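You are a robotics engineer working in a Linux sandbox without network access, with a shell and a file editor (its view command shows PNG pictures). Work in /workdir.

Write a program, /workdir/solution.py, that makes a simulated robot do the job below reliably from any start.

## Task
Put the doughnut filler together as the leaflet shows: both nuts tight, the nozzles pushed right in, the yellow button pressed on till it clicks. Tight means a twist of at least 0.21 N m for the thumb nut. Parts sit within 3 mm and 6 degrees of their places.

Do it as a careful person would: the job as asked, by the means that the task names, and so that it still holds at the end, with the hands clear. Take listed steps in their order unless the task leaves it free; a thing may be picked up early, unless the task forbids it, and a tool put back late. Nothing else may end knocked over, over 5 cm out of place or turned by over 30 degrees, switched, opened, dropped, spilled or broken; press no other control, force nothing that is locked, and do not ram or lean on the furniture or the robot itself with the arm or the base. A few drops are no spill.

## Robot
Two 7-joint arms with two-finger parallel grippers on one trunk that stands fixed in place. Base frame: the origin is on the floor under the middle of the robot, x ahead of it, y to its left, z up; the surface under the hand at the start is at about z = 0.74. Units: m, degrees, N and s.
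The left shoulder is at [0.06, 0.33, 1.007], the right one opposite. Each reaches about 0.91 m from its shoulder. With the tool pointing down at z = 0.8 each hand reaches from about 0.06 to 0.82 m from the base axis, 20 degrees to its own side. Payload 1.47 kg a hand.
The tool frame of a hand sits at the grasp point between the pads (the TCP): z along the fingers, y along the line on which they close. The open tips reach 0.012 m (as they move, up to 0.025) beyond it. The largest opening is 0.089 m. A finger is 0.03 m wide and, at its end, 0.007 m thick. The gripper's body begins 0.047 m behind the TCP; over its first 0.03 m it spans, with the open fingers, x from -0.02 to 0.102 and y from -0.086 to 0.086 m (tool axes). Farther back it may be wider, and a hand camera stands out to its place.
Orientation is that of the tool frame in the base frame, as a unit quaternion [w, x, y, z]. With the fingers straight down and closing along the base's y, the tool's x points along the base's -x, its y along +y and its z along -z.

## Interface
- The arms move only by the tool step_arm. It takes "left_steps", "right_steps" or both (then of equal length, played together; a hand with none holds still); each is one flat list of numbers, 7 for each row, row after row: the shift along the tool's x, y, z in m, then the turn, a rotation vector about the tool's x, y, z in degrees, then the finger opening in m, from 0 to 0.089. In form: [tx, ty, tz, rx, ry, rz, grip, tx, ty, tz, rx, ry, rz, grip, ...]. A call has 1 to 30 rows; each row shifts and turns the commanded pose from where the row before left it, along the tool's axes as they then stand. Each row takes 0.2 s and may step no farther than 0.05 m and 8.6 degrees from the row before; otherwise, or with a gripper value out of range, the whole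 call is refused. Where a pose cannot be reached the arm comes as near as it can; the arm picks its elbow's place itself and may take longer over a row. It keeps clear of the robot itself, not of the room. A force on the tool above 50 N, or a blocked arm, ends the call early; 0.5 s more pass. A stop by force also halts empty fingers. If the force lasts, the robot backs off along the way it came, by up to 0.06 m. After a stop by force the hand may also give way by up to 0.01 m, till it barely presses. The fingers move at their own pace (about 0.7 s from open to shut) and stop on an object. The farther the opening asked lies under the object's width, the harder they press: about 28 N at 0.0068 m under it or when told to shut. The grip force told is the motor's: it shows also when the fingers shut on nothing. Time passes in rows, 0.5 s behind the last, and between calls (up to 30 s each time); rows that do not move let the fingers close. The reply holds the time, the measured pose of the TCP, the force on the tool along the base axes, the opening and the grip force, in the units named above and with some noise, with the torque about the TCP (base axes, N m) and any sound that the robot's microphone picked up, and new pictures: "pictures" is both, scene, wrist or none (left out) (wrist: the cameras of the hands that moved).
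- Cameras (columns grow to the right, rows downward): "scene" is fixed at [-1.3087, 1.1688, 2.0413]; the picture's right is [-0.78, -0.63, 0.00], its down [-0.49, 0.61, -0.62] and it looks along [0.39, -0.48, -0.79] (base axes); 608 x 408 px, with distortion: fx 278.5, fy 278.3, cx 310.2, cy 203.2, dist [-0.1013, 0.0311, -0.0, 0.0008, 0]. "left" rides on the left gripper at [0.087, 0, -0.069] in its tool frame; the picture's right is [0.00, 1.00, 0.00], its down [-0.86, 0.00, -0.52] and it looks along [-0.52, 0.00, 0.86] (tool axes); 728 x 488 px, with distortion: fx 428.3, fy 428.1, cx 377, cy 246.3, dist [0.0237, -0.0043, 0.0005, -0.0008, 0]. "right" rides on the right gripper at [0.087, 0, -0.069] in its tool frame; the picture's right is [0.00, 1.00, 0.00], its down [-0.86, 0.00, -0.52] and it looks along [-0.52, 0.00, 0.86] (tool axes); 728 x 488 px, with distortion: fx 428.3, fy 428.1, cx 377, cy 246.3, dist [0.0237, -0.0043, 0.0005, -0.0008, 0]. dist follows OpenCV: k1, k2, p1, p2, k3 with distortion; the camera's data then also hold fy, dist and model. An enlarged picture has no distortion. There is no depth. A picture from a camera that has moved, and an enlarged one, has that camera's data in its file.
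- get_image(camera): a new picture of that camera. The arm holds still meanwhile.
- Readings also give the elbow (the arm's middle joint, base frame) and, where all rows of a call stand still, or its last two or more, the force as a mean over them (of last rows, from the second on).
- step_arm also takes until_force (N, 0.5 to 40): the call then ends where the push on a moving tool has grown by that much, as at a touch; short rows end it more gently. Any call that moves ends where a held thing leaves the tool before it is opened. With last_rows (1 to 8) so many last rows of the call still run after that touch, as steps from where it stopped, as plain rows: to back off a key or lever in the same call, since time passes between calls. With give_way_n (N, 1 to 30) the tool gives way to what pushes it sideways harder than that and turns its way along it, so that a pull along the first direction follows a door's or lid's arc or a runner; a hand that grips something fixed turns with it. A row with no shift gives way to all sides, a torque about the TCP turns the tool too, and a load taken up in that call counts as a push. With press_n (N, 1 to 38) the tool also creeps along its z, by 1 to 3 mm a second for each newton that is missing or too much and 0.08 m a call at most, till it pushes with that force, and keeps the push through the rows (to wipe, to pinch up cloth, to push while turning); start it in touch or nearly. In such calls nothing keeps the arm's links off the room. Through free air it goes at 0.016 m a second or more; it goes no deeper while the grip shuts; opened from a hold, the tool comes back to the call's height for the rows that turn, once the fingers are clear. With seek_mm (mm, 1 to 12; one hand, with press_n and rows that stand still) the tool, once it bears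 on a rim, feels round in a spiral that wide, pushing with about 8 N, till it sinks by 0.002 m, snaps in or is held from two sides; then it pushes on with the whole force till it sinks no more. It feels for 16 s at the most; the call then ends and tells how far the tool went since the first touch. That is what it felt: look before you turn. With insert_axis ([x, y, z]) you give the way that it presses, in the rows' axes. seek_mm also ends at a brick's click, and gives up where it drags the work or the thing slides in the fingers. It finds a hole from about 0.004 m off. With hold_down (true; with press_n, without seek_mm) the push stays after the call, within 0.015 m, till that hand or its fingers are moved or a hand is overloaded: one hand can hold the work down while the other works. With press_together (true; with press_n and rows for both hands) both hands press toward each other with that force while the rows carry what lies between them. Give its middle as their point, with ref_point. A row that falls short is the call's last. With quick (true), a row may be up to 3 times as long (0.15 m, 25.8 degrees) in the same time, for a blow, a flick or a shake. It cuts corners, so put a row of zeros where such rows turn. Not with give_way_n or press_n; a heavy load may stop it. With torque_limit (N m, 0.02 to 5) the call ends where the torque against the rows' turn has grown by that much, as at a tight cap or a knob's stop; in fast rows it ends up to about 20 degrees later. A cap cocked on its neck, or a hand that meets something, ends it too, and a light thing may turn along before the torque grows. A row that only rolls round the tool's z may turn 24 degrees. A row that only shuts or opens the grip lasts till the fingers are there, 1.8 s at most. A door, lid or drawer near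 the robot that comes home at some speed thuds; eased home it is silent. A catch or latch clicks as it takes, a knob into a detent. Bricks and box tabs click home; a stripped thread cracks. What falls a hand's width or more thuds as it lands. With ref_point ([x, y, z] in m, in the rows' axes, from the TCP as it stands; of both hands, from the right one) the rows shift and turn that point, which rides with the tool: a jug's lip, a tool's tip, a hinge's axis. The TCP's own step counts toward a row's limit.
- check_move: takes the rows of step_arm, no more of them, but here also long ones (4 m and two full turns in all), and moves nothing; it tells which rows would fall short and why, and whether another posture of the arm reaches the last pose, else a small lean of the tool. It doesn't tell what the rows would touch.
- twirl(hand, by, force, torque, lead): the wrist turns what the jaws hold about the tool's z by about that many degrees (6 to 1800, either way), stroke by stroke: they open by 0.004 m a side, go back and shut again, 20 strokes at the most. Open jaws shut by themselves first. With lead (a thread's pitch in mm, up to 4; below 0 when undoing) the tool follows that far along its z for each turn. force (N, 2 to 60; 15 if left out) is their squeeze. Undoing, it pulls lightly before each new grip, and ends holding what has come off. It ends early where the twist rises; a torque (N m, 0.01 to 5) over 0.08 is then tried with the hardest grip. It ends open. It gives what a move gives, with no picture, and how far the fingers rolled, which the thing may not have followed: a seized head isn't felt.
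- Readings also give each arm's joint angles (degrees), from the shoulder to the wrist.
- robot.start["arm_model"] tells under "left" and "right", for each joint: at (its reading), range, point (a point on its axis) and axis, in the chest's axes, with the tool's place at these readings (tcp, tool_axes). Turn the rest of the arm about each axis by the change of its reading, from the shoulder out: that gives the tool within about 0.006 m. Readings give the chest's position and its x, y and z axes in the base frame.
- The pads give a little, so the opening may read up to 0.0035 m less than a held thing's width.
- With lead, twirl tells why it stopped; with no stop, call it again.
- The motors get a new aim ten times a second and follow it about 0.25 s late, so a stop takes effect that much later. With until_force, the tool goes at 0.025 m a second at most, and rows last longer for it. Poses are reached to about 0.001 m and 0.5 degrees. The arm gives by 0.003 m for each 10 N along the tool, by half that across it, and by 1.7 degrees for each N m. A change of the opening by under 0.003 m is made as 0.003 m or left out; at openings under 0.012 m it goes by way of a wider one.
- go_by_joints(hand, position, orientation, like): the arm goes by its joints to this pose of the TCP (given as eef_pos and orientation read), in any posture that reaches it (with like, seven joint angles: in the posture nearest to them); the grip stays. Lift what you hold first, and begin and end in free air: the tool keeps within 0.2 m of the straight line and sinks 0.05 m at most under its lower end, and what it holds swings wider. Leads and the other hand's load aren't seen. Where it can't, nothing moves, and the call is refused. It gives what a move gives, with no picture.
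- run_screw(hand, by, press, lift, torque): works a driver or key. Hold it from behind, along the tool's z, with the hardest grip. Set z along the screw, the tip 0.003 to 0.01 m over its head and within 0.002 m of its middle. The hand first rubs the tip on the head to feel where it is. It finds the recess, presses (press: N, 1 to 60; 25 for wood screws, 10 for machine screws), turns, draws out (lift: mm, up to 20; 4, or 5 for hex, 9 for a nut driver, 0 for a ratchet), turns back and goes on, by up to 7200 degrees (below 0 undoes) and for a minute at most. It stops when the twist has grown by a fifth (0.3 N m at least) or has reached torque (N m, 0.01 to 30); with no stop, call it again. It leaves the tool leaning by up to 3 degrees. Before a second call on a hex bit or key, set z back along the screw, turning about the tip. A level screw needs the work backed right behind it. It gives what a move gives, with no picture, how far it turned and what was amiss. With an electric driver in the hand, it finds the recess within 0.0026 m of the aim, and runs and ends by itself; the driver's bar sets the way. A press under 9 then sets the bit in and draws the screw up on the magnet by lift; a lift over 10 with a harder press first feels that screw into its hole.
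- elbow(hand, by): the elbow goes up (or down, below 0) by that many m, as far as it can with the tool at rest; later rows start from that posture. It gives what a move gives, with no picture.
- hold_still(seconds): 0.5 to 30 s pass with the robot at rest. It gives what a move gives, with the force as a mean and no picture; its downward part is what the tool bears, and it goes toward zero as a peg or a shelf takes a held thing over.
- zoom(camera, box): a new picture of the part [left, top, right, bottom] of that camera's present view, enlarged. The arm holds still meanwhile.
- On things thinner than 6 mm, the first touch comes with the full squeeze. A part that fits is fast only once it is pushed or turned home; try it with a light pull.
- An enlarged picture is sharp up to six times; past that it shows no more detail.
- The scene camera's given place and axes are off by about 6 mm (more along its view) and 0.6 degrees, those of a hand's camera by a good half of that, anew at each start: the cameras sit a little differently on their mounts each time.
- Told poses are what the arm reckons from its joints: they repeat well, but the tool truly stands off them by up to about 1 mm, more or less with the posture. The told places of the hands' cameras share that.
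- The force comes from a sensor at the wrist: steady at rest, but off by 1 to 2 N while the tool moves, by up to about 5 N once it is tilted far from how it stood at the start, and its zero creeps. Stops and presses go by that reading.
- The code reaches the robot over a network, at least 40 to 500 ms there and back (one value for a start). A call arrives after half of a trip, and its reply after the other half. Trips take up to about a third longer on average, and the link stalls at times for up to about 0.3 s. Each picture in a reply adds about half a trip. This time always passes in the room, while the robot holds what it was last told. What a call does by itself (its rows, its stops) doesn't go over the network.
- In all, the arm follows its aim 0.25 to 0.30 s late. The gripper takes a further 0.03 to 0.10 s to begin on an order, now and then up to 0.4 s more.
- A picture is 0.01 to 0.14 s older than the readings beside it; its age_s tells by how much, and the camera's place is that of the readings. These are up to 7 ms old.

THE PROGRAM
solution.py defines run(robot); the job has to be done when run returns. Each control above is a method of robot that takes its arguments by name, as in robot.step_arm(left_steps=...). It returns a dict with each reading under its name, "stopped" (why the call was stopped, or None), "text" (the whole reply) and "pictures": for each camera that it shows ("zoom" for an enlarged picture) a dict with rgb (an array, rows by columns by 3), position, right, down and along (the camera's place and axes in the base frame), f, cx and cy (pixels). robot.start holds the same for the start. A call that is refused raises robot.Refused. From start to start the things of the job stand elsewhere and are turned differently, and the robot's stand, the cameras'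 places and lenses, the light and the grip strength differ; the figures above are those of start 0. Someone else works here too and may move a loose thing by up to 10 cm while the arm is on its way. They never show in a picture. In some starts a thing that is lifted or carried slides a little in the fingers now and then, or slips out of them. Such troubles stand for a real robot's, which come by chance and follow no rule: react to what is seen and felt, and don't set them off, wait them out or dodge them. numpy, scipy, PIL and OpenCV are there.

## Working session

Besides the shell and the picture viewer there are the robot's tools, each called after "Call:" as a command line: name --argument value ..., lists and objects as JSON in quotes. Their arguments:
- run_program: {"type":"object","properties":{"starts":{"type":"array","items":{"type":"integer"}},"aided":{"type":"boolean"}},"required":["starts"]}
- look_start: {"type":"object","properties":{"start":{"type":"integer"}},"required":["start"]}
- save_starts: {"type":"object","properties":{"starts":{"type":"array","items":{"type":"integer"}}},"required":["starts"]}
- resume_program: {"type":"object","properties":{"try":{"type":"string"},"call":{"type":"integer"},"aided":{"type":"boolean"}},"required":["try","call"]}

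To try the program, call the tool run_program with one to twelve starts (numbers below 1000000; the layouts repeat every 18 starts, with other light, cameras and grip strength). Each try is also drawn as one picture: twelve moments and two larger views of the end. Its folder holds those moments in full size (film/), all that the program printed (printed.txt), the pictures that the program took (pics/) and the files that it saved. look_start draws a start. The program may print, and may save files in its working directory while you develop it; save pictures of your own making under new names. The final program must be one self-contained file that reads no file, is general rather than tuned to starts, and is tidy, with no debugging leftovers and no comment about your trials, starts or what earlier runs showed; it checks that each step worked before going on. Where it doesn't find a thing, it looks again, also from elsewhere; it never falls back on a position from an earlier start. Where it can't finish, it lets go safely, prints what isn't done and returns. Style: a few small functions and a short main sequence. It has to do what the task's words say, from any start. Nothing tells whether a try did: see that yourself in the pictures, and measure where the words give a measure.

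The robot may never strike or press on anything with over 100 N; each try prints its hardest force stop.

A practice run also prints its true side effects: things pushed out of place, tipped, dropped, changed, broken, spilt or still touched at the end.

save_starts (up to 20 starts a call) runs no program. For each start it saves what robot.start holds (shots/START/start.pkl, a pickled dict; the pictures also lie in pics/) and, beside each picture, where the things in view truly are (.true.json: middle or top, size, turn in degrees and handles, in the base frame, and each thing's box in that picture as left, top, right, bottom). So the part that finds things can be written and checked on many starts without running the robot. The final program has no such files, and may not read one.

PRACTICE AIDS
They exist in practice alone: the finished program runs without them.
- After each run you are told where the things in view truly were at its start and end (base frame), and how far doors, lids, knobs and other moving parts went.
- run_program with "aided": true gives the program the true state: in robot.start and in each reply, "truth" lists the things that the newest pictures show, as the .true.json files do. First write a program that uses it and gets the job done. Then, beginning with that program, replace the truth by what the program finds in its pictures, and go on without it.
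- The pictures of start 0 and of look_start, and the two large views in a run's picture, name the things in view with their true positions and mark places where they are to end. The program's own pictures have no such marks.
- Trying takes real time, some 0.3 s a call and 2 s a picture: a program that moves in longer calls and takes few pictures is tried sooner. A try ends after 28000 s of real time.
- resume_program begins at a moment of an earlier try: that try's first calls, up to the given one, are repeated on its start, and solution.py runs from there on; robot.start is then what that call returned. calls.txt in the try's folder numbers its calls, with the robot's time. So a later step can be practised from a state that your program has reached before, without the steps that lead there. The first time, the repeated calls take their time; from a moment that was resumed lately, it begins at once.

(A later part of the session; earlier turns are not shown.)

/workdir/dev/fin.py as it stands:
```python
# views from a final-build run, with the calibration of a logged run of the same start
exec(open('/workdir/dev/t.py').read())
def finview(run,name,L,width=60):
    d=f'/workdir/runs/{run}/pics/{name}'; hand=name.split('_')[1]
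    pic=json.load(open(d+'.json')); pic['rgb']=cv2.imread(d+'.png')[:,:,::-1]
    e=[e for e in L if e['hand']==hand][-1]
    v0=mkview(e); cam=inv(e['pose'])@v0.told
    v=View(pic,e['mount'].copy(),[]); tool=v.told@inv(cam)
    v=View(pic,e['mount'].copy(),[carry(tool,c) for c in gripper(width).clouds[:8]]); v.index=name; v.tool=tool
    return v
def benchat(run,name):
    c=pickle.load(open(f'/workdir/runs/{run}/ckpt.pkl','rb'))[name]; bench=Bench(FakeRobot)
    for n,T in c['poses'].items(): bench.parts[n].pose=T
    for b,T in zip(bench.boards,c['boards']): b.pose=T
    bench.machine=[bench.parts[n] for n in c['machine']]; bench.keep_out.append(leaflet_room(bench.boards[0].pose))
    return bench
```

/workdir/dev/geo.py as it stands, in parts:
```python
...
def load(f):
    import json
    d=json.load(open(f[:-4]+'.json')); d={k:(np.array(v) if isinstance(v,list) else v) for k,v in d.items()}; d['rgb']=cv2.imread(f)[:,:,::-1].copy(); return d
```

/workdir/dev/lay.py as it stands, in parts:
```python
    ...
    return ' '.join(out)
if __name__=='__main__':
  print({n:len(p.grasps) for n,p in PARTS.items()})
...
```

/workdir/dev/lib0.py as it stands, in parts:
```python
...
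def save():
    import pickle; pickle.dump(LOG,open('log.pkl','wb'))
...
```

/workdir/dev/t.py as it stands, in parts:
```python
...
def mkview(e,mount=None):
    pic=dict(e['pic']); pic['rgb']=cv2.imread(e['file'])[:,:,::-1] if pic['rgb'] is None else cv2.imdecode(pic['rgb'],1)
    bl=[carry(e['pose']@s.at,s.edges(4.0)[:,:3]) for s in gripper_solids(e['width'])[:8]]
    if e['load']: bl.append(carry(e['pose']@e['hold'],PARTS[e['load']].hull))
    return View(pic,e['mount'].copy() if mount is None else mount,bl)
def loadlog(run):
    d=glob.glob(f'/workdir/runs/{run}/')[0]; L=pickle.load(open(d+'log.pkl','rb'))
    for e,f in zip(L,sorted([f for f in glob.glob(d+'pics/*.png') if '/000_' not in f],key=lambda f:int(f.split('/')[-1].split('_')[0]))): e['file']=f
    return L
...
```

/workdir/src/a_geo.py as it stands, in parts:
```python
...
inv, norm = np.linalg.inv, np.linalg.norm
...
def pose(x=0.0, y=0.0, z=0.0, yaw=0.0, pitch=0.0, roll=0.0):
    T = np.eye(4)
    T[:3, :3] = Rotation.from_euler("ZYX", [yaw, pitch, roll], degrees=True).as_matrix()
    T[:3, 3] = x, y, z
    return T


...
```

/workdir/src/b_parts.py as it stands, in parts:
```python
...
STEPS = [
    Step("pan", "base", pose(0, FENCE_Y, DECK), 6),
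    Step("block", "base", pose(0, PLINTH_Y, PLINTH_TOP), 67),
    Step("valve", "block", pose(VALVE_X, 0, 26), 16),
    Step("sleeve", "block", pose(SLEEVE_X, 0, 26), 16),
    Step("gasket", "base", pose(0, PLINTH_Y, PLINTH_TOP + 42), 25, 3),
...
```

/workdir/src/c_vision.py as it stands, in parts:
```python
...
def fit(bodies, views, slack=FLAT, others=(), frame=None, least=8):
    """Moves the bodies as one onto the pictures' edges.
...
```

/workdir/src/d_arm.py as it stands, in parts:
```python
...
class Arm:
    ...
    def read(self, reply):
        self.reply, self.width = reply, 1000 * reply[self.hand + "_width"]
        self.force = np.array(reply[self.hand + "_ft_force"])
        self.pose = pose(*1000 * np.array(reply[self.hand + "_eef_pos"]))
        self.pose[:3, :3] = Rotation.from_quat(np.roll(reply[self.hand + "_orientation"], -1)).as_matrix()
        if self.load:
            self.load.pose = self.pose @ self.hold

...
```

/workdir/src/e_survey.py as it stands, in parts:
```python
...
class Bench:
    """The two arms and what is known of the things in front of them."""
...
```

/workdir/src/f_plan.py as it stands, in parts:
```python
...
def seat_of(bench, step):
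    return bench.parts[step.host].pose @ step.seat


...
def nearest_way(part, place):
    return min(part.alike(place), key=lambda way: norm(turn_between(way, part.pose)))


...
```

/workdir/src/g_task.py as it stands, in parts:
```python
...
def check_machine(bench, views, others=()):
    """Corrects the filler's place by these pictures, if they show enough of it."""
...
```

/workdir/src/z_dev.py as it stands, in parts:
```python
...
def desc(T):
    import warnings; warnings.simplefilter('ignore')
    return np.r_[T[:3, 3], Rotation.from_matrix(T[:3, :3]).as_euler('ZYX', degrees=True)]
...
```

```bash
cd /workdir && sed -i 's/\bline(/lup(/g' dev/q6.py && OMP_NUM_THREADS=1 python3 dev/q6.py | grep -v "  find " | sed -E 's/ +/ /g; s/_left|_right//g'
```

```text
PICK pan 0.64 [ 409.56 -213.36 762. -88.57 0. 0. ]
 held 0.49 [ 0.11 -0.29 29.23 179.88 0.08 179.92] seen [-0.65 -0.05 0.31 0.03 -0.03 0.01]
 machine view ['055'] q 0.67 moved [-0.28 -0.78 0.18 -0.03]
 hold view 055 q 0.47 0.60 slid 0.5 [-0.03 0.18 0.07 0.06 0.31 -0.06]
 base [544.42 24.92 740.18 -28.8 ] rel seat [ 1.2 1.19 55.8 -179.87 -0.05 -0.14]
 machine view ['055', '057'] q 0.59 moved [ 0.04 -0.66 0.68 -0.07]
 hold view 057 q 0.46 0.57 slid 0.4 [-0.04 0.18 0.05 0.17 0.18 -0.01]
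 base [544.14 24.33 740.85 -28.87] rel seat [ 0.42 1.4 25.11 -179.81 -0.04 -0.13]
 machine view ['068'] q 0.53 moved [-0.47 1.01 -1.16 0.01]
 placed view ['068'] q 0.62 misfit [1.59 3.07 3.22]
 machine view ['068', '071', '074', '076'] q 0.63 moved [ 0.2 -0.01 -0.09 0.07]
 placed view ['068', '071', '074', '076'] q 0.46 misfit [1.05 2.85 2.74]
SETBACK the pan does not sit in its place
 base [544.38 25.33 739.61 -28.78] rel seat [ 1.01 0.27 2.85 -179.63 2.72 -0.1 ]
FIND 0.686764989036375 [526.73 -10.13 767.61 -27.26 -0. -0. ]
FIND 0.8469892734685426 [597.09 297.86 804. 87.88 -0. 180. ]
PICK block 0.88 [596.88 298.15 804. 87.84 -0. 180. ]
 held 0.86 [ -0.32 0.43 -1.27 179.94 -0.24 -0. ] seen [-0. 0. -0.19 0. 0.03 -0. ]
 machine view ['116'] q 0.49 moved [ 1.7 -2.13 0.37 -0.88]
 hold view 116 q 0.61 0.62 slid 0.2 [-0. -0.01 -0.01 -0.03 -0.09 0. ]
 base [544.85 22.64 739.98 -29.66] rel seat [ -2.24 2.49 133.02 -179.09 -0.07 179.97]
 machine view ['116', '118'] q 0.49 moved [ 0.28 0.08 0.06 -0.29]
 hold view 118 q 0.67 0.69 slid 0.1 [-0. -0.01 -0.01 -0.02 -0.05 0. ]
 base [545.13 22.58 740.04 -29.95] rel seat [ -1.39 0. 128.63 -179.5 -0.11 179.97]
 machine view ['125'] q 0.35 moved [-1.06 0.26 0.39 -0.06]
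 placed view ['125'] q 0.81 misfit [1.72 0.13 1.28]
 base [544.34 23.33 740.43 -30.01] rel seat [-1.23 1.47 0. 1.2 0. -0. ]
PICK valve 0.81 [ 416.02 -343.25 762. -88.64 0. 0. ]
 held 0.28 [ -0.55 -0.49 42.31 105.33 -0.05 -179.93] seen [-0.77 -0.25 -0.84 0. 1.59 0.15]
 machine view ['139'] q 0.55 moved [ 0.62 0.22 -0.29 -0. ]
 hold view 139 q 0.44 0.45 slid 0.4 [-0.42 -0.04 0.15 -0. 0.46 0.11]
 base [544.99 23.22 740.14 -30.02] rel seat [-0.58 0.13 39.39 0.1 0.01 -0.03]
 machine view ['145'] q 0.58 moved [ 0.05 -0.04 0.13 -0. ]
 placed view ['145'] q 0.70 misfit [0.59 1.39 0.9 ]
 base [545.01 23.16 740.27 -30.02] rel seat [ 0.44 0.09 0. -0. 0. -0. ]
PICK sleeve 0.63 [ 490.82 -341.23 762. -88.64 0. 0. ]
 held 0.46 [ 0.3 0.13 42.73 15.26 0.03 -179.83] seen [ 0.81 0.04 -1.08 0. -0.57 -0.03]
 machine view ['159'] q 0.52 moved [-0.42 0.08 0.39 0.01]
 hold view 159 q 0.48 0.51 slid 0.4 [ 0.27 0.09 -0.32 0. -0. 0.04]
 base [544.69 23.44 740.66 -30.01] rel seat [ 0.24 -0.28 46.45 179.88 -0.14 -0.27]
 machine view ['159', '161'] q 0.51 moved [ 0.08 0.1 0.17 -0.05]
 hold view 161 q 0.48 0.51 slid 0.5 [ 0.38 0.1 -0.38 0. -0.04 0.05]
 base [544.81 23.48 740.83 -30.06] rel seat [ -0.62 -0.15 35.6 179.86 -0.12 -0.27]
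 machine view ['167'] q 0.51 moved [-0.03 -0.3 -0.45 -0.13]
 placed view ['167'] q 0.73 misfit [1.02 1.54 0.67]
 base [544.63 23.24 740.38 -30.19] rel seat [ -0.29 0.07 0. -180. 0. -0. ]
PICK gasket 0.63 [435.75 321.82 770. -92.8 0. -0. ]
 held 0.73 [ -0.08 0.51 20.34 0.17 0.08 -179.71] seen [ 0.56 -0.23 -1.17 -0.02 -0.03 0.12]
 machine view ['181'] q 0.46 moved [ 0.63 -0.49 -0.52 -0.61]
 hold view 181 q 0.62 0.66 slid 0.3 [ 0.02 -0. 0.15 -0.07 -0.06 -0.02]
 base [544.93 22.5 739.86 -30.8 ] rel seat [-1.13 0.8 48.11 0.5 -0.22 -0.2 ]
 machine view ['191'] q 0.45 moved [ 0.24 -0.04 0.18 0.06]
 searched fingers q 0.65 0.66
 hold view 191 q 0.19 0.65 slid 7.0 [-1.4 -0.09 -1.18 -0.25 3.53 -0.12]
 base [545.12 22.34 740.04 -30.74] rel seat [-0.84 0.79 53.46 0.32 -3.62 0.09]
 machine view ['191', '193'] q 0.46 moved [ 0.16 0.13 0.17 -0.13]
 hold view 193 q 0.64 0.65 slid 0.1 [ 0.1 -0.01 -0.04 0.02 -0.03 -0.01]
 base [545.32 22.37 740.21 -30.86] rel seat [-0.6 0.46 47.84 0.44 -0.01 0.41]
 machine view ['203'] q 0.47 moved [-0.85 -0.4 -0.34 -0.01]
 hold view 203 q 0.22 0.64 slid 1.0 [-0.07 0.01 -0.93 0.1 0.04 0.04]
 base [544.38 22.46 739.86 -30.87] rel seat [ 0.44 0.62 49.48 0.08 -0.44 -0.29]
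FIND 0.855722305087484 [435.67 321.75 771.17 -93.01 0.09 0.68]
PICK gasket 0.88 [435.55 321.39 771.17 -93.06 0.09 0.68]
 held 0.73 [ -0.75 0.49 20.56 0.18 0.12 179.81] seen [ 0.15 -0.03 0.11 -0.01 0.05 -0.05]
 machine view ['240'] q 0.47 moved [0.7 0.53 0.24 0.08]
 hold view 240 q 0.61 0.65 slid 0.2 [ 0.05 0.02 0.15 -0.08 -0.04 -0.04]
 base [545.25 22.55 740.11 -30.79] rel seat [-1.6 -0. 47.81 -0.41 -0.02 0.24]
 machine view ['250'] q 0.47 moved [-0.15 0.07 -0.07 0.03]
 hold view 250 q 0.36 0.66 slid 1.7 [ 0.13 0.01 -0.87 -0.27 -0.45 -0.14]
 base [545.16 22.69 740.03 -30.77] rel seat [ 0.01 -0.1 50.97 0.15 0.38 0.05]
 machine view ['259'] q 0.45 moved [ 0.15 -0.21 0.05 0. ]
 searched fingers q 0.65 0.66
 hold view 259 q 0.09 0.65 slid 13.4 [-2.85 -0.09 -1.87 0.06 6.99 -0.07]
 base [545.19 22.44 740.08 -30.76] rel seat [-0.99 0.46 54.76 0.56 -6.59 -0.33]
 machine view ['259', '262'] q 0.44 moved [ 0.12 -0.19 -0.1 -0.08]
 hold view 262 q 0.62 0.64 slid 0.7 [ 0.51 -0.04 -0.23 0.04 -0.19 0.01]
 base [545.19 22.21 739.98 -30.84] rel seat [-1.82 0.13 47.43 0.3 -0.2 0.23]
FIND 0.8495184199637652 [435.63 321.69 770.74 -93.03 0.13 0.78]
PICK gasket 0.89 [435.59 321.34 770.74 -93.08 0.13 0.78]
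 held 0.75 [ -0.16 -0.26 19.48 -180. 0.07 -179.87] seen [-0.22 0.02 0.18 -0. 0.04 0.07]
 machine view ['298'] q 0.51 moved [ 0.19 0.79 1.13 -0.05]
 hold view 298 q 0.65 0.72 slid 0.4 [ 0.14 0.05 0.06 0.04 -0.2 0.09]
 base [545.76 22.79 741.11 -30.89] rel seat [-0.87 -0.91 47.75 0. -0.21 -0.11]
 machine view ['308'] q 0.50 moved [-0.07 0.3 0.18 0.03]
 searched fingers q 0.66 0.67
 hold view 308 q 0.15 0.66 slid 8.4 [ 1.51 0.05 -1.28 0.05 -4.32 -0.14]
 base [545.85 23.08 741.29 -30.86] rel seat [-0.3 -0.56 50.78 0.25 -4.83 0.62]
 machine view ['317'] q 0.50 moved [ 2.03 -1.09 -1.42 0.07]
 hold view 317 q 0.25 0.63 slid 6.3 [ 1.26 -0.02 -1.1 0.01 -3.2 -0.01]
 base [547.04 21.11 739.87 -30.79] rel seat [-2.59 1.38 52.48 -0.04 -2.91 0.28]
FIND 0.8562316169521184 [436.71 321.43 771.04 -93.29 0.08 0.84]
PICK gasket 0.83 [436.35 320.82 771.04 -93.34 0.08 0.84]
 held 0.72 [ 24.29 0.45 20.18 0.16 -0.1 179.93] seen [-0.16 -0.03 0.22 0.01 -0.01 -0.06]
 machine view ['353'] q 0.46 moved [-3.47 0.3 0.17 0.4 ]
 hold view 353 q 0.63 0.67 slid 0.3 [-0.06 -0.03 0.13 -0.1 -0.05 -0.18]
 base [544.21 23.14 740.04 -30.39] rel seat [ 1.03 -0.06 49.55 -0.59 -0.04 0.11]
 machine view ['363'] q 0.47 moved [-0.89 -0.18 0.7 -0.15]
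 placed view ['363'] q 0.76 misfit [0.94 1.94 1.86]
 machine view ['363', '366', '368', '370'] q 0.40 moved [ 0.29 0.7 -0.41 0.39]
 placed view ['363', '366', '368', '370'] q 0.66 misfit [1.84 0.25 2.02]
 base [543.95 23.9 740.33 -30.16] rel seat [-1.81 0.82 0. 1.29 0. -0. ]
PICK plate 0.50 [527.7 317.64 770. -92.73 0. -0. ]
 held 0.72 [ -0.26 0.33 20.21 0.12 0.2 -179.97] seen [ 1.08 0.03 -0.7 -0.17 -0.17 0.03]
 machine view ['381'] q 0.48 moved [ 0.39 -1.07 -0.79 -0.58]
 hold view 381 q 0.59 0.60 slid 0.1 [ 0.06 0.01 -0.06 -0.03 -0.03 0.03]
 base [543.76 22.78 739.54 -30.74] rel seat [-1.75 1.24 46.78 0.64 -0.19 0.04]
 machine view ['388'] q 0.38 moved [-0.98 0.68 1.53 -0.07]
 placed view ['388'] q 0.66 misfit [1.51 0.35 2. ]
 machine view ['388', '391', '393', '395'] q 0.38 moved [ 0.79 0.28 -0.61 0.76]
 placed view ['388', '391', '393', '395'] q 0.62 misfit [2.15 0.57 1.37]
 base [544.08 23.7 740.45 -30.05] rel seat [-2.01 1.01 0. 1.33 0. 0. ]
PICK nut 1 0.39 [ 486.13 -171.22 755. -87.64 0. 0. ]
 held 0.26 [ -0.33 -0.13 42.58 105.21 -0.02 -179.84] seen [-0.84 0.01 0.34 -0. -0.67 -0. ]
 machine view ['407'] q 0.45 moved [0.16 0. 0.65 0.03]
 hold view 407 q 0.21 0.22 slid 0.3 [ 0.27 -0.07 -0.04 -0.01 -0.67 -0.15]
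 base [544.22 23.62 741.11 -30.02] rel seat [ -0.59 -0.03 36.21 -74.9 0.16 0.02]
 machine view ['418'] q 0.48 moved [ 0.25 0.79 -1.62 0.13]
 placed view ['418'] q 0.51 misfit [ 0.71 -0.96 1.3 ]
 base [544.84 24.18 739.49 -29.89] rel seat [ -0.8 -0.45 -0. -74.97 0. -0. ]
PICK nut 2 0.64 [ 488.45 -246.93 755. -88.66 0. 0. ]
 held 0.35 [ -0.21 -0.2 42.87 150.27 -0.14 -179.88] seen [ 0.09 -0.04 -0.47 -0.01 -0.44 0.02]
 machine view ['431'] q 0.52 moved [-0.66 -0.72 2.02 -0.2 ]
 hold view 431 q 0.41 0.42 slid 1.3 [ 0.48 0.01 -0.62 -0.02 0.84 0.07]
 base [543.9 23.89 741.5 -30.09] rel seat [ 1.18 1.34 39.69 45.12 -0.08 0.16]
 machine view ['445'] q 0.56 moved [ 0.49 0.03 -1.11 -0.22]
 placed view ['445'] q 0.53 misfit [ 3.32 -0.58 1.33]
 machine view ['445', '448', '450', '452'] q 0.54 moved [-0.28 0.17 -0.07 0.01]
 placed view ['445', '448', '450', '452'] q 0.61 misfit [3.2 0.3 1. ]
SETBACK the nut 2 does not sit in its place
 base [544.18 23.96 740.32 -30.31] rel seat [-0.8 3.1 0.3 33.35 0.19 -0.98]
FIND 0.6198276233299237 [632.57 22.7 853.32 2.15 -0. 0. ]
PICK nut 2 0.43 [631.87 22.55 853.32 4.07 -0. 0. ]
 machine view ['470'] q 0.49 moved [ 0.35 -0.01 0.95 0.23]
 placed view ['470'] q 0.52 misfit [ 2.21 -3.23 1.61]
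 machine view ['470', '473', '475', '477'] q 0.49 moved [-0.27 -0.04 -0.05 0.01]
 placed view ['470', '473', '475', '477'] q 0.51 misfit [ 3.37 -0.5 0.25]
SETBACK the nut 2 does not sit in its place
 base [544.23 23.88 741.21 -30.06] rel seat [-1.25 3.13 -0.5 35.5 0.25 -0.05]
FIND 0.6248970204165106 [632.24 22.75 854.21 2.67 0. 0. ]
PICK nut 2 0.43 [632.1 23.03 854.21 6.58 0. 0. ]
 machine view ['494'] q 0.44 moved [-0.11 -0.31 -0.57 -0.14]
 placed view ['494'] q 0.56 misfit [ 1.58 -2.69 1.47]
 machine view ['494', '497', '499', '501'] q 0.48 moved [0.16 0.19 0.54 0.14]
 placed view ['494', '497', '499', '501'] q 0.52 misfit [ 3.38 -0.63 0.17]
SETBACK the nut 2 does not sit in its place
 base [544.21 23.74 741.17 -30.06] rel seat [-1.21 3.16 -0.63 22.11 0.12 0.13]
```

```bash
cd /workdir && cat > dev/q7.py <<'EOF'
exec(open('/workdir/dev/fin.py').read())
import re
for d in sorted(glob.glob('runs/029_*')+glob.glob('runs/032_*')+glob.glob('runs/024_*')+glob.glob('runs/030_*')):
    try: C=pickle.load(open(d+'/ckpt.pkl','rb')); txt=open(d+'/notes.txt').read()
    except: continue
    if 'nut 1' not in C: continue
    P=C['nut 1']['poses']; out=[]
    for n in ('pan','block','gasket','plate'):
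        x=desc(inv(P['base']@pose(0,-40 if n=='pan' else 40))@P[n]); yaw=(x[3]+90)%180-90
        m=re.search(r'== %s .*?(?= == )'%n,txt,re.S); s=m.group(0) if m else ''
        out.append('%s %4.1f %4.1f %4.1f s%d w%d v%d S%d'%(n[:2],x[0],x[1],yaw,s.count('sought'),s.count('waggled'),s.count('placed view'),s.count('SETBACK')))
    print(d[5:],' | '.join(out))
EOF
python3 dev/q7.py; grep -B3 -A12 "SETBACK the .* does not sit" runs/024_start105/notes.txt runs/029_start200/notes.txt | cut -d/ -f3- | cut -c11-170 | sed -E 's/ +/ /g'; cat runs/031_start218/printed.txt
```

```text
024_start101 pa  0.3  0.1  0.2 s0 w0 v1 S0 | bl -0.5  0.3 -0.0 s0 w0 v2 S0 | ga -0.8 -0.9 -0.1 s2 w1 v1 S0 | pl -1.5  0.6  0.2 s1 w0 v1 S0
024_start102 pa  0.1 -0.0 -0.8 s1 w0 v1 S3 | bl  0.1 -0.1 -0.0 s0 w0 v1 S1 | ga  0.4 -0.1 -0.0 s0 w0 v1 S0 | pl -0.5 -0.0  0.1 s0 w0 v1 S0
024_start104 pa -0.9 -0.6  0.2 s0 w0 v1 S0 | bl -1.5  0.6  0.2 s1 w0 v1 S2 | ga -1.4 -0.6 -0.1 s1 w0 v1 S2 | pl -1.4 -0.5  0.1 s1 w0 v2 S0
024_start105 pa -0.5  0.1 -0.1 s3 w0 v3 S2 | bl  1.0  0.5 -0.1 s2 w1 v1 S0 | ga  0.3  0.4  0.2 s0 w0 v1 S1 | pl -0.4 -0.3 -0.2 s1 w0 v1 S0
024_start106 pa  0.4 -0.4 -0.1 s0 w0 v1 S0 | bl  0.1 -0.2 -0.3 s0 w0 v1 S0 | ga -0.3  0.5 -0.3 s1 w0 v1 S0 | pl -0.4 -0.2 -0.1 s0 w0 v1 S0
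024_start107 pa -0.2 -0.4 -0.1 s0 w0 v1 S1 | bl -0.7  0.2  0.5 s0 w0 v1 S1 | ga -2.0 -0.1  0.4 s1 w0 v1 S0 | pl -0.4 -0.3  0.4 s1 w0 v1 S1
024_start108 pa -0.8 -1.0  0.2 s1 w0 v1 S0 | bl  0.4  0.2  0.4 s2 w1 v1 S0 | ga -0.3  0.5  0.3 s0 w0 v1 S0 | pl -0.3 -0.2  0.5 s1 w0 v2 S0
029_start200 pa  1.1 -0.3  0.7 s1 w0 v1 S1 | bl  0.2  0.8  0.1 s0 w0 v1 S1 | ga -0.1  1.0  0.0 s0 w0 v1 S0 | pl -0.0  0.1 -0.2 s1 w0 v1 S0
029_start201 pa -0.1  0.6  0.2 s0 w0 v1 S0 | bl -0.4  0.3 -0.4 s1 w0 v1 S0 | ga  0.4 -0.3 -0.0 s0 w0 v1 S0 | pl -0.1 -0.1 -0.2 s0 w0 v1 S0
029_start202 pa -0.1 -0.2  0.1 s0 w0 v1 S0 | bl  0.0 -0.8 -0.5 s1 w0 v1 S0 | ga  0.8 -0.2  0.1 s0 w0 v0 S2 | pl -1.9 -0.3  0.2 s1 w0 v1 S0
029_start203 pa -1.1 -0.2  0.0 s1 w0 v1 S0 | bl  0.7  0.1 -0.0 s0 w0 v1 S0 | ga -0.1 -0.6  0.0 s0 w0 v1 S0 | pl -0.8  0.2 -0.1 s1 w0 v2 S0
029_start204 pa  0.4 -0.9  0.1 s0 w0 v1 S0 | bl -0.1  0.1 -0.1 s0 w0 v1 S0 | ga  0.4  0.5  0.2 s1 w0 v1 S4 | pl -0.7  0.7  0.1 s0 w0 v1 S0
029_start205 pa  0.3  0.0 -0.2 s0 w0 v1 S0 | bl  0.0  0.2 -0.0 s0 w0 v1 S0 | ga  0.8  0.5 -0.2 s0 w0 v1 S0 | pl -0.6  0.2  0.3 s1 w0 v1 S0
029_start206 pa -0.1  0.3  0.1 s0 w0 v1 S0 | bl -1.0 -0.3  0.6 s0 w0 v1 S0 | ga -1.1 -0.5  0.2 s1 w0 v1 S0 | pl  0.5 -0.1 -0.2 s1 w0 v1 S1
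029_start207 pa -0.5 -1.3 -0.1 s1 w0 v1 S0 | bl  0.6 -0.5 -0.1 s1 w0 v1 S0 | ga  0.7 -0.3 -0.2 s2 w1 v1 S0 | pl  0.4  0.6 -0.2 s0 w0 v1 S0
029_start208 pa  0.6 -0.5 -0.1 s0 w0 v1 S1 | bl  0.4  1.0  0.1 s0 w0 v1 S0 | ga  0.2  0.8  0.1 s0 w0 v1 S1 | pl  0.8 -0.1  0.4 s2 w1 v2 S0
029_start209 pa -0.2 -1.3 -0.3 s0 w0 v1 S0 | bl -0.8  0.1  0.3 s1 w0 v1 S0 | ga -0.4  0.3 -0.0 s0 w0 v1 S0 | pl -1.6  0.9 -0.1 s0 w0 v1 S1
029_start210 pa -0.9  0.2  0.1 s0 w0 v1 S0 | bl  0.6 -0.1  0.4 s1 w0 v1 S0 | ga -0.8  0.9 -0.0 s2 w1 v1 S0 | pl  0.3 -0.0 -0.1 s0 w0 v1 S0
029_start211 pa -0.5  0.5 -0.2 s0 w0 v1 S0 | bl  0.2 -0.0 -0.0 s0 w0 v1 S0 | ga -0.1  0.1  0.3 s1 w0 v1 S0 | pl  0.3 -0.4  0.2 s0 w0 v1 S0
030_start208 pa  0.6 -0.5 -0.1 s0 w0 v0 S0 | bl  0.4  1.0  0.1 s0 w0 v0 S0 | ga  0.2  0.8  0.1 s0 w0 v0 S0 | pl  0.8 -0.1  0.4 s0 w0 v0 S0
032_start212 pa  0.5 -1.2 -0.1 s0 w0 v1 S0 | bl -0.5  1.2 -0.0 s1 w0 v1 S0 | ga -2.2  0.1  0.4 s1 w0 v1 S0 | pl -0.8 -0.4  0.1 s1 w0 v2 S0
032_start220 pa -0.0 -0.6  0.1 s0 w0 v1 S0 | bl -0.5  0.0  0.4 s0 w0 v1 S0 | ga -0.5 -0.4  0.4 s1 w0 v1 S0 | pl -0.6  0.4 -0.1 s0 w0 v1 S0
[93 258s] placed view [27] q 0.35 misfit [ 0.82 -4.99 4.57]
[100 274s] machine view [27, 28, 29, 30] q 0.67 moved [-0.13 -0.26 -0.04 -0.17]
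[100 274s] placed view [27, 28, 29, 30] q 0.32 misfit [1.68 2.33 3.05]
[100 274s] SETBACK the pan does not sit in its place [ 532.97 -3.52 770.41 -145.58 2.77 -0.14]
[107 292s] find known pan [31, 32, 33] [0.49 0.48 0.25]
[107 292s] find 0.63 0.58 [579.87 27.61 782.03] [-147.7 6.1 1.11] -2.9
[107 292s] find 0.62 0.36 [583.2 23.76 774.52] [ 32.39 -4.86 -20.01] -14.0
[107 292s] find 0.37 0.38 [ 433.48 -102.56 763.15] [ -54.36 0.57 -150.42] 0.1
[107 292s] find 0.36 0.38 [557.85 76.08 770.32] [ 32.35 -4.95 149.39] -1.7
[107 292s] find 0.34 0.20 [594.72 74.13 780.18] [-58.61 -23.34 175.66] -2.8
[107 292s] find 0.33 0.35 [556.63 75.78 772.76] [ 32.31 -4.94 153.42] -1.1
[107 292s] FIND pan 0.58 round [532.59 -3.81] at [579.87 27.61 782.03] [-147.7 6.1 1.11]
[110 323s] pick pan right lean 6 view 34 q 0.55 moved [ 0.13 0.36 0.01 0.29 0.01 -0.03]
[113 328s] gripped 56.0 27.8 force [-0.5 2.4 -0.2] off [ 0.03 -0.19 -0.17 0.1 0.06 0.14]
[114 329s] held view 35 q 0.57 side [-0. 0.26 -0. -0.25 0. -0. ] seen [ 0.49 -0.08 -0.26 -0.07 0.18 0.02]
[115 330s] lifted 56.0 force [ 0. 0.2 -1.2]

[312 1000s] placed view [76] q 0.18 misfit [1.45 1.71 2.32]
[319 1014s] machine view [76, 77, 78, 79] q 0.46 moved [-0.25 -0.19 -0.45 0.07]
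[319 1014s] placed view [76, 77, 78, 79] q 0.14 misfit [ 0.61 -1.63 1.58]
[319 1014s] SETBACK the plunger does not sit in its place [432.02 -99.18 824.64 16.52 0.54 -1.49]
[326 1033s] find known plunger [80, 81, 82] [0.18 0.18 0.04]
[326 1033s] find 0.50 0.63 [ 412.39 -132.58 890.68] [151.72 0. 90. ] 0.0
[326 1033s] find 0.49 0.63 [ 412.39 -132.59 890.68] [151.72 0. 90. ] 0.0
[326 1033s] find 0.47 0.34 [355.49 -6.84 773.22] [150.88 15.76 88.32] -6.7
[326 1033s] find 0.47 0.34 [349.62 -17.64 772.92] [152.25 -23.03 88.02] -6.3
[326 1033s] find 0.17 0.19 [358.43 -60.15 816.04] [-161.39 -17.84 -5.21] -1.6
[326 1033s] find 0.15 -0.10 [ 417.91 -234.11 800.63] [ 22.12 10.96 -21.37] -8.5
[326 1033s] FIND plunger 0.63 round [432.1 -97.85] at [ 412.39 -132.58 890.68] [151.72 0. 90. ]
[329 1069s] pick plunger right lean 45 view 83 q 0.51 moved [ 0.39 -0. -0.49 -0. -0.09 -0. ]
[332 1073s] gripped 14.8 22.5 force [-1.3 0.3 -0.2] off [ 0.46 -0.66 -0.45 0.14 0.04 -0.08]
[333 1074s] held view 84 q 0.56 side [-0. -0.69 -0. 0.44 -0. -0. ] seen [-2.83 0.11 1.04 -0.08 1.06 0.05]
[334 1076s] lifted 14.8 force [-1.5 0.4 -1.4]
block: the block is not where it was
gasket: the gasket does not sit in its place
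lid: the lid slipped out of the fingers
```

```bash
cd /workdir && python3 -c "
from PIL import Image, ImageDraw
import glob
fs=sorted(glob.glob('runs/031_start218/pics/*.png'))[40:64]
W=Image.new('RGB',(300*6,201*4))
for i,n in enumerate(fs):
    im=Image.open(n).convert('RGB').resize((300,201)); ImageDraw.Draw(im).text((3,3),n.split('/')[-1],fill='yellow')
    W.paste(im,(300*(i%6),201*(i//6)))
W.save('/tmp/a.png')
"
```

```text
(no output)
```

View /tmp/a.png

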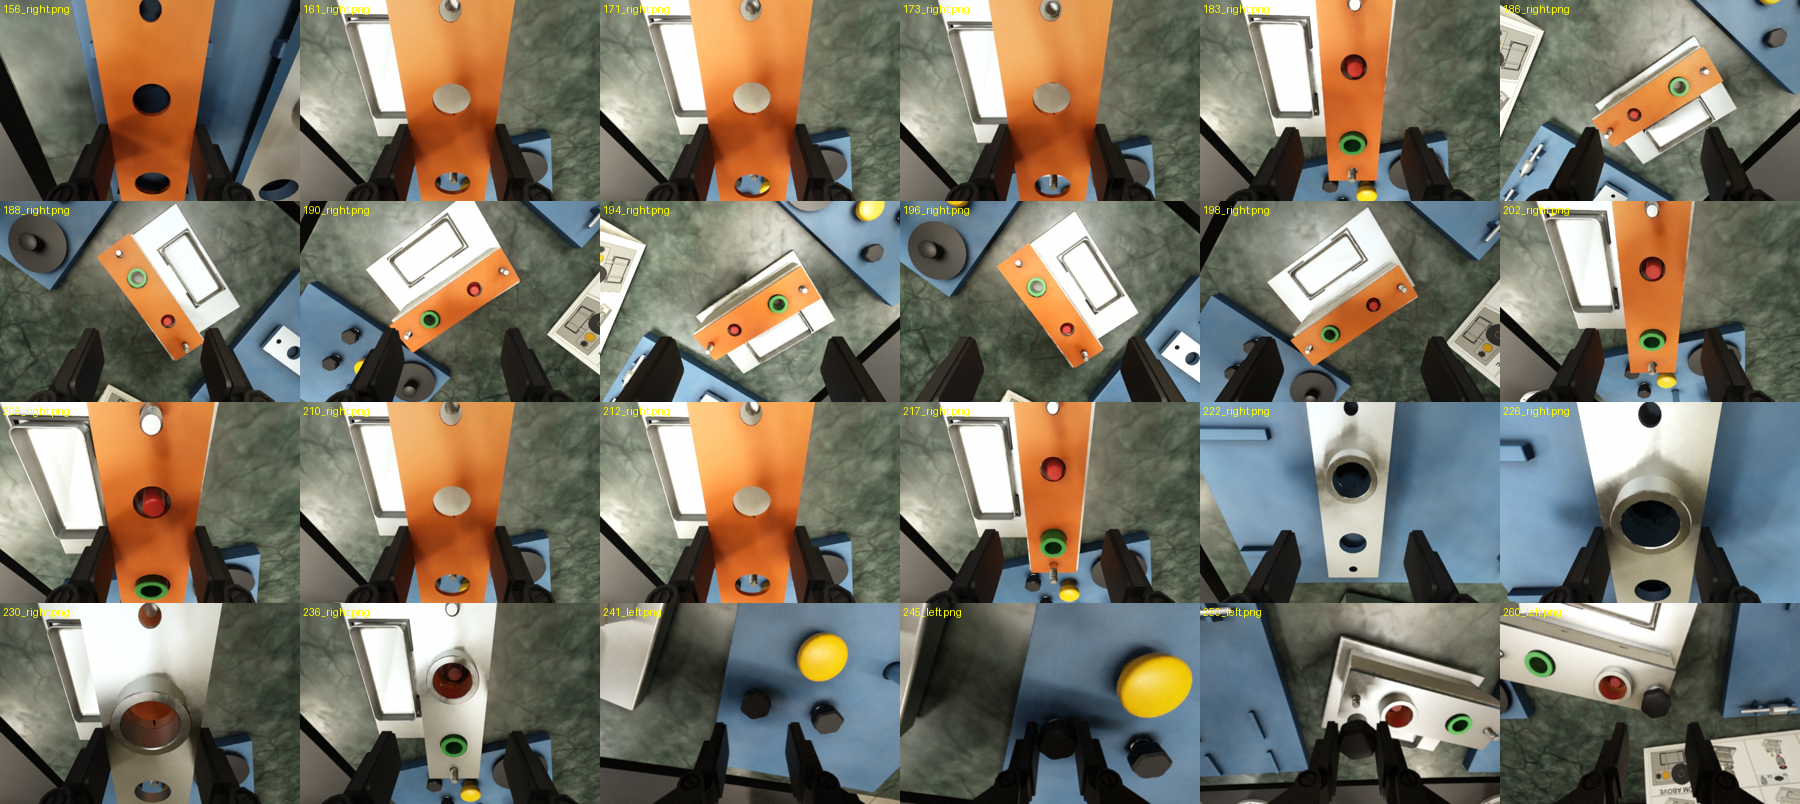

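```bash
cd /workdir && cat > dev/q8.py <<'EOF'
# replay every logged seat check with the current code
exec(open('/workdir/dev/fin.py').read())
import re
NOTWIRL=False
def note(*a): pass
def cases():
  for d in sorted(glob.glob('runs/029_*')+glob.glob('runs/032_*')+glob.glob('runs/024_*')):
    try: txt=open(d+'/notes.txt').read(); L=loadlog(d[5:])
    except: continue
    if not L or 'file' not in L[-1]: print('nofiles',d); continue
    cur=None; out={}
    for l in txt.splitlines():
        m=re.search(r'== (.*?) \d\d:',l)
        if m: cur=m.group(1)
        m=re.search(r'placed view \[(.*?)\]',l)
        if m:
            idx=[int(x) for x in m.group(1).split(',')]; out[idx[0]]=(cur,idx)
    for cur,idx in out.values():
        if idx[-1]<len(L): yield d[5:],L,[s for s in STEPS if s.part+'b'*(s is STEPS[8])==cur][0],idx
def setup(L,i):
    e=L[i]
    for n,T in e['poses'].items(): bench.parts[n].pose=T
    bench.machine=[bench.parts[n] for n in e['machine']]
bench=Bench(FakeRobot)
if __name__=='__main__' and sys.argv[0].endswith('q8.py'):
  res=collections.defaultdict(list)
  for run,L,st,idx in cases():
    part=bench.parts[st.part]
    if part.ways>2: continue
    setup(L,idx[0]); V=[mkview(L[i]) for i in idx]; way=inv(seat_of(bench,st))@nearest_way(part,seat_of(bench,st))
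    for views in [V[:1]]+[V]*(len(V)>1):
        part.pose=seat_of(bench,st)@way; check_machine(bench,views,[part]); part.pose=seat_of(bench,st)@way
        q=fit([part],views,np.array([.7,.7,4,2,2,.7]),bench.machine,frame=part.pose); x=desc(inv(seat_of(bench,st)@way)@part.pose)
        b=bench.machine[0]; old=b.pose; qb=fit([b],views,np.array([1.5,1.5,0,0,0,.5]),bench.machine+[part],least=60); mv=desc(inv(old)@b.pose)[[0,1,3]]; b.pose=old
        res[st.part].append('%s n%d q%.2f %s base q%.2f %s'%(run[-3:],len(views),q,x.round(1),qb,mv.round(1)))
  for k,v in res.items(): print(k); print(re.sub(' +',' ','\n'.join(v)))
EOF
OMP_NUM_THREADS=1 python3 dev/q8.py
```

```text
Traceback (most recent call last):
  File "/workdir/dev/q8.py", line 32, in <module>
    part.pose=seat_of(bench,st)@way; check_machine(bench,views,[part]); part.pose=seat_of(bench,st)@way
                                     ~~~~~~~~~~~~~^^^^^^^^^^^^^^^^^^^^
  File "<string>", line 187, in check_machine
AttributeError: 'View' object has no attribute 'index'
```

```bash
cd /workdir && sed -i 's/^NOTWIRL=False$/NOTWIRL=False; View.index=0/' dev/q8.py && OMP_NUM_THREADS=1 python3 dev/q8.py
```

```text
pan
100 n1 q0.71 [ 0.1 -0.3 -1. -0. 0.1 -0. ] base q0.64 [ 0. -0. 0.]
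101 n1 q0.68 [ 0.6 -0. -0.4 0.3 0.7 0.1] base q0.74 [ 0. -0. 0.]
102 n1 q0.62 [-0.8 0.2 -1.1 -0.7 0.3 0.2] base q0.62 [-0. 0. -0.]
103 n1 q0.73 [ 0. 0.2 -0.1 0. 0.3 -0.1] base q0.66 [-0. -0. 0.]
104 n1 q0.65 [ 0.9 0.7 -0.1 0.2 -0.1 0.3] base q0.67 [-0. -0. -0.]
105 n1 q0.35 [-0.9 -0.4 -4.9 0.5 4.3 0.7] base q0.55 [-0. -0. -0.1]
105 n4 q0.32 [ 1.1 -1.1 2.3 -1.4 3.1 0.1] base q0.65 [-0. 0. 0.]
105 n1 q0.70 [-0.7 0. 0.1 -0.1 0.4 -0.1] base q0.64 [-0. -0. -0.]
106 n1 q0.64 [ 0.3 -0.3 -0. -0.1 0.2 0.5] base q0.71 [ 0. 0. -0.]
107 n1 q0.69 [-0.2 -0.4 -0.6 -0.1 -0.4 -0.1] base q0.63 [ 0. -0. 0.]
108 n1 q0.67 [-0.9 -1. -0.2 0.2 -0.1 -0.3] base q0.65 [-0. 0. -0.]
200 n1 q0.66 [-0.7 0.3 0.6 0.8 -0.4 -0.4] base q0.59 [-0. -0. -0.]
201 n1 q0.64 [ 0.4 0.6 -0.3 0.1 0.4 0.3] base q0.67 [-0. 0. 0.]
202 n1 q0.67 [ 0.3 -0.2 -0.1 0.1 -0.7 0. ] base q0.67 [ 0. -0. -0.]
203 n1 q0.68 [-0.3 -0.1 -0.7 -0. 0.1 0.3] base q0.68 [ 0. -0. -0.]
204 n1 q0.70 [ 0.1 -0.7 -0.3 0.1 0.7 0.6] base q0.71 [-0. 0. 0.]
205 n1 q0.69 [ 0.6 0. -0.1 -0.2 0.4 -0.1] base q0.72 [ 0. 0. -0.]
206 n1 q0.66 [-0.2 -0.1 -0.3 -0.1 -0.4 0.4] base q0.61 [0. 0. 0.]
207 n1 q0.67 [ 0.9 1.3 -0.2 -0. 0.3 0. ] base q0.64 [-0. 0. -0.]
208 n1 q0.74 [-0.2 0.3 0.7 -0.3 -0.6 -0. ] base q0.66 [ 0. 0. -0.]
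209 n1 q0.66 [-0. 0.9 -0.1 -0.3 0.4 -1.3] base q0.72 [-0. 0. 0.]
210 n1 q0.71 [-0.7 0.2 0.3 0.1 0.7 -0.1] base q0.64 [-0. -0. 0.]
211 n1 q0.71 [ 0.1 -0.5 -0.2 -0.2 -0.5 0.1] base q0.63 [ 0. -0. -0.]
212 n1 q0.61 [ 0.1 -1.1 -0.5 -0.1 -0.1 0.2] base q0.57 [-0. 0. 0.]
220 n1 q0.66 [ 0.3 -0.4 0.6 0.1 -0.4 1.1] base q0.72 [ 0. -0. -0.]
block
101 n1 q0.87 [-1. 0.9 2.1 -0.1 -0.1 -0. ] base q0.58 [-0. -0.2 -0.1]
101 n4 q0.73 [-0.5 0.5 0.8 -0.1 -0.1 0.3] base q0.63 [-0. -0.2 -0. ]
102 n1 q0.85 [ 0.4 -0.1 0.4 0. -0.1 0.1] base q0.48 [ 0. 0. -0.]
103 n1 q0.84 [ 0.2 0. 0.4 -0.1 0.1 0.1] base q0.58 [-0. 0.1 -0. ]
104 n1 q0.85 [-0.4 0.3 1.2 -0. -0. -0.3] base q0.54 [-0. -0.2 0.1]
105 n1 q0.84 [ 1. 0.3 1. -0.1 -0.1 -0.2] base q0.45 [ 0.4 0.1 -0.1]
106 n1 q0.88 [-0.9 -0.1 0.9 0.1 0.1 -0.1] base q0.44 [ 0. -0.1 -0.1]
107 n1 q0.84 [ 0.1 -0.1 1.3 0.3 0.1 -0.4] base q0.52 [-0. -0.1 0. ]
108 n1 q0.87 [ 1. 0.1 1.3 0.4 -0. 0.1] base q0.42 [ 0. -0.1 -0. ]
109 n1 q0.86 [-0.2 -0.4 0.6 -0.3 -0.1 0.1] base q0.72 [ 0. -0. -0.]
200 n1 q0.87 [-0.4 0.7 1. 0.4 -0.1 -0.2] base q0.50 [-0.2 0. 0.3]
201 n1 q0.77 [-0.8 0.2 1.2 -0.3 -0.1 -0.1] base q0.50 [-0.4 0.1 0. ]
202 n1 q0.86 [ 0.5 -0.2 1.4 -0.6 0.2 0.2] base q0.35 [-0.4 -1.1 0.5]
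203 n1 q0.82 [ 1. -0. 0.4 -0.1 -0.1 -0. ] base q0.61 [0. 0. 0.]
204 n1 q0.83 [-0.7 0.1 0.9 -0. -0.1 -0.1] base q0.53 [0.1 0.1 0.1]
205 n1 q0.86 [0. 0.3 0.6 0. 0. 0. ] base q0.59 [ 0. 0.1 -0. ]
206 n1 q0.83 [-0.2 -0.6 1.1 0.3 0.1 -0. ] base q0.54 [ 0. -0.2 0.1]
207 n1 q0.88 [ 1. -0.3 0.6 -0.3 0.1 -0.1] base q0.51 [0. 0. 0.]
208 n1 q0.78 [-0.4 0.3 1.6 0.2 -0. -0.7] base q0.54 [-0.1 -0.4 0.1]
209 n1 q0.87 [-1.1 0. 0.9 0.5 -0.1 -0.1] base q0.49 [-0.1 -0.2 -0.1]
210 n1 q0.83 [ 0.9 -0. 0.3 0.3 -0.1 -0. ] base q0.50 [-0. -0.1 0.1]
211 n1 q0.83 [-0.4 0.4 0.9 0.1 -0.1 0. ] base q0.50 [-0.2 0.5 0.1]
212 n1 q0.81 [ 0.9 0.7 1.5 0. 0. -0.2] base q0.48 [ 0.1 -0.1 0. ]
220 n1 q0.86 [-0.3 0.2 0.6 0.2 0.2 -0.1] base q0.36 [-0.3 -0.6 0.4]
gasket
101 n1 q0.87 [-0.7 -1. 0.5 -0.1 0.1 -0.2] base q0.58 [-0.7 -0.3 -0. ]
102 n1 q0.86 [ 0.5 -0.1 0. -0. 0.2 0.1] base q0.53 [ 0.3 0.1 -0.2]
103 n1 q0.86 [-0.3 -0.4 0.2 0.4 0.2 -0. ] base q0.65 [-0.1 -0.1 0. ]
104 n1 q0.82 [-1.3 -0.6 0.2 -0. 0. -0. ] base q0.68 [-0.7 0.1 0.1]
105 n1 q0.90 [-0.2 0.3 0.6 0.2 -0.2 -0. ] base q0.62 [-0.2 0.1 -0.1]
106 n1 q0.83 [ 0.5 0.8 1.4 -0.2 -0.3 0. ] base q0.53 [ 0.4 0. -0.1]
107 n1 q0.80 [-0.7 -0.1 0.8 0.4 0.4 -0. ] base q0.53 [-0.1 -0.1 0.1]
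108 n1 q0.89 [-1.1 0.5 0.8 0.3 -0.1 -0. ] base q0.64 [-0.4 0. 0.1]
200 n1 q0.86 [-0.3 1. 0.3 0. -0.1 -0.1] base q0.53 [0.1 0.9 0.3]
201 n1 q0.88 [-0.3 -0.3 1.1 -0. -0.1 0.1] base q0.64 [-0.1 0.2 0.1]
203 n1 q0.83 [-0.1 -0.6 0.1 0. -0. 0. ] base q0.51 [-0.2 0. -0. ]
204 n1 q0.86 [ 0.4 0.5 -0.1 0.2 0.3 -0.1] base q0.60 [ 0.1 0.1 -0.1]
205 n1 q0.88 [ 0.7 0.5 0.1 -0.2 -0.1 -0.1] base q0.54 [-0.1 0. -0.1]
206 n1 q0.90 [ 0.1 -0.5 1. 0.2 0.2 0.1] base q0.54 [ 0.4 -0.2 0.4]
207 n1 q0.90 [ 0.7 -0.3 -0. -0.2 0.1 -0.1] base q0.62 [ 0. -0.3 0.1]
208 n1 q0.85 [ 0.3 0.8 -0.2 0.1 -0. 0. ] base q0.62 [-0.1 0.2 0.1]
209 n1 q0.84 [-0.1 0.3 -0. -0. 0.4 -0.1] base q0.66 [ 0. 0.1 -0.1]
210 n1 q0.83 [-0.3 1.1 1.4 0.2 -0.6 0.5] base q0.49 [-0.1 -0.1 0.2]
211 n1 q0.86 [-0.1 0.1 -0.1 0.3 -0.1 -0. ] base q0.59 [ 0.1 0.1 -0.2]
212 n1 q0.81 [-0.4 0.1 1.4 0.5 0.3 -0.3] base q0.48 [ 0.1 -0.1 0. ]
220 n1 q0.84 [-0.4 -0.4 0.3 0.4 0.3 0. ] base q0.64 [-0.1 -0.2 0. ]
plate
101 n1 q0.73 [ 0.2 0.3 1.6 0.1 -0.1 -0.6] base q0.58 [-0.1 -0.2 0.1]
102 n1 q0.70 [-0.7 -0.1 0.3 0.2 0.1 -0.3] base q0.53 [-0.1 -0.1 -0. ]
104 n1 q0.67 [-0.7 -0.1 1.9 -0.1 0. -0.6] base q0.50 [ 0. -0.1 -0.1]
104 n4 q0.69 [-1.3 -0.6 0.4 0.1 0.1 -0.2] base q0.58 [-0.6 -0.2 0.3]
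105 n1 q0.61 [ 0.2 -0.3 1.1 -0.3 -0.2 0.6] base q0.51 [ 0.2 -0. 0. ]
106 n1 q0.73 [-1.1 -0.4 1.2 0. 0.2 -0.1] base q0.52 [0.1 0.1 0. ]
107 n1 q0.67 [ 0.1 -0.3 0.7 0.4 0.1 0.1] base q0.53 [-1. -0.3 0. ]
108 n1 q0.79 [-1.8 -0.2 1.1 0.6 -0.1 0.2] base q0.60 [-1.5 -0.1 0.2]
108 n4 q0.67 [-0.4 -0.2 0.5 0.5 -0.2 0.2] base q0.66 [-0.4 -0. 0.2]
200 n1 q0.73 [-0.3 0.1 0.6 -0.2 0.1 0.1] base q0.52 [-0. -0.3 0. ]
201 n1 q0.77 [-0.8 -0.3 1.3 -0.1 0. 0.2] base q0.61 [-0.1 0.1 0.1]
202 n1 q0.71 [-0.2 -0.2 1.3 -0. 0.1 -0. ] base q0.60 [ 0. -0.8 -0.1]
203 n1 q0.77 [-1.3 0.5 1.8 -0.1 -0. -0.2] base q0.51 [ 0. 0.3 -0.1]
203 n4 q0.65 [-0.8 0.1 1.1 -0. -0.1 0.8] base q0.64 [ 0. 0. -0.1]
204 n1 q0.72 [-0.3 0.7 0.7 0.1 -0.1 -0.1] base q0.62 [-0.2 -0. 0. ]
205 n1 q0.75 [ 0.8 -0. 1.3 0.2 -0.1 0.5] base q0.58 [-0. 0.1 0. ]
206 n1 q0.68 [ 0.6 -0.1 0.6 -0.2 -0. 0.8] base q0.62 [ 0.2 -0.3 -0.2]
207 n1 q0.76 [-0. 0.5 1.3 -0.1 -0.2 -0. ] base q0.51 [ 0.2 -0.3 -0.2]
208 n1 q0.66 [0.6 0.3 2.7 0.4 0.2 1.3] base q0.56 [ 0.1 -0.2 0.1]
208 n4 q0.69 [ 0.7 -0.4 1.2 0.4 0.1 0.3] base q0.63 [ 0. -0.1 0.1]
209 n1 q0.72 [ 0.2 0.5 1.7 -0.1 0.1 -0.2] base q0.55 [ 0. -0.2 -0.1]
210 n1 q0.70 [-0.4 -0.1 1.1 -0. 0. 1. ] base q0.49 [-0.1 -0. -0. ]
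211 n1 q0.71 [ 0.5 -0.4 0.3 0.2 -0. 0.3] base q0.58 [ 0.1 -0. -0.1]
212 n1 q0.66 [-0.2 -0.7 2.3 -0.2 -0.2 0.1] base q0.50 [ 0. -0.1 0. ]
212 n4 q0.61 [-0.9 -0.4 1.8 0.2 0. 0. ] base q0.56 [-0.1 0.3 0.1]
220 n1 q0.69 [ 0. 0.3 0.8 -0.2 0.2 -0.1] base q0.59 [-0. -0.2 -0. ]
```

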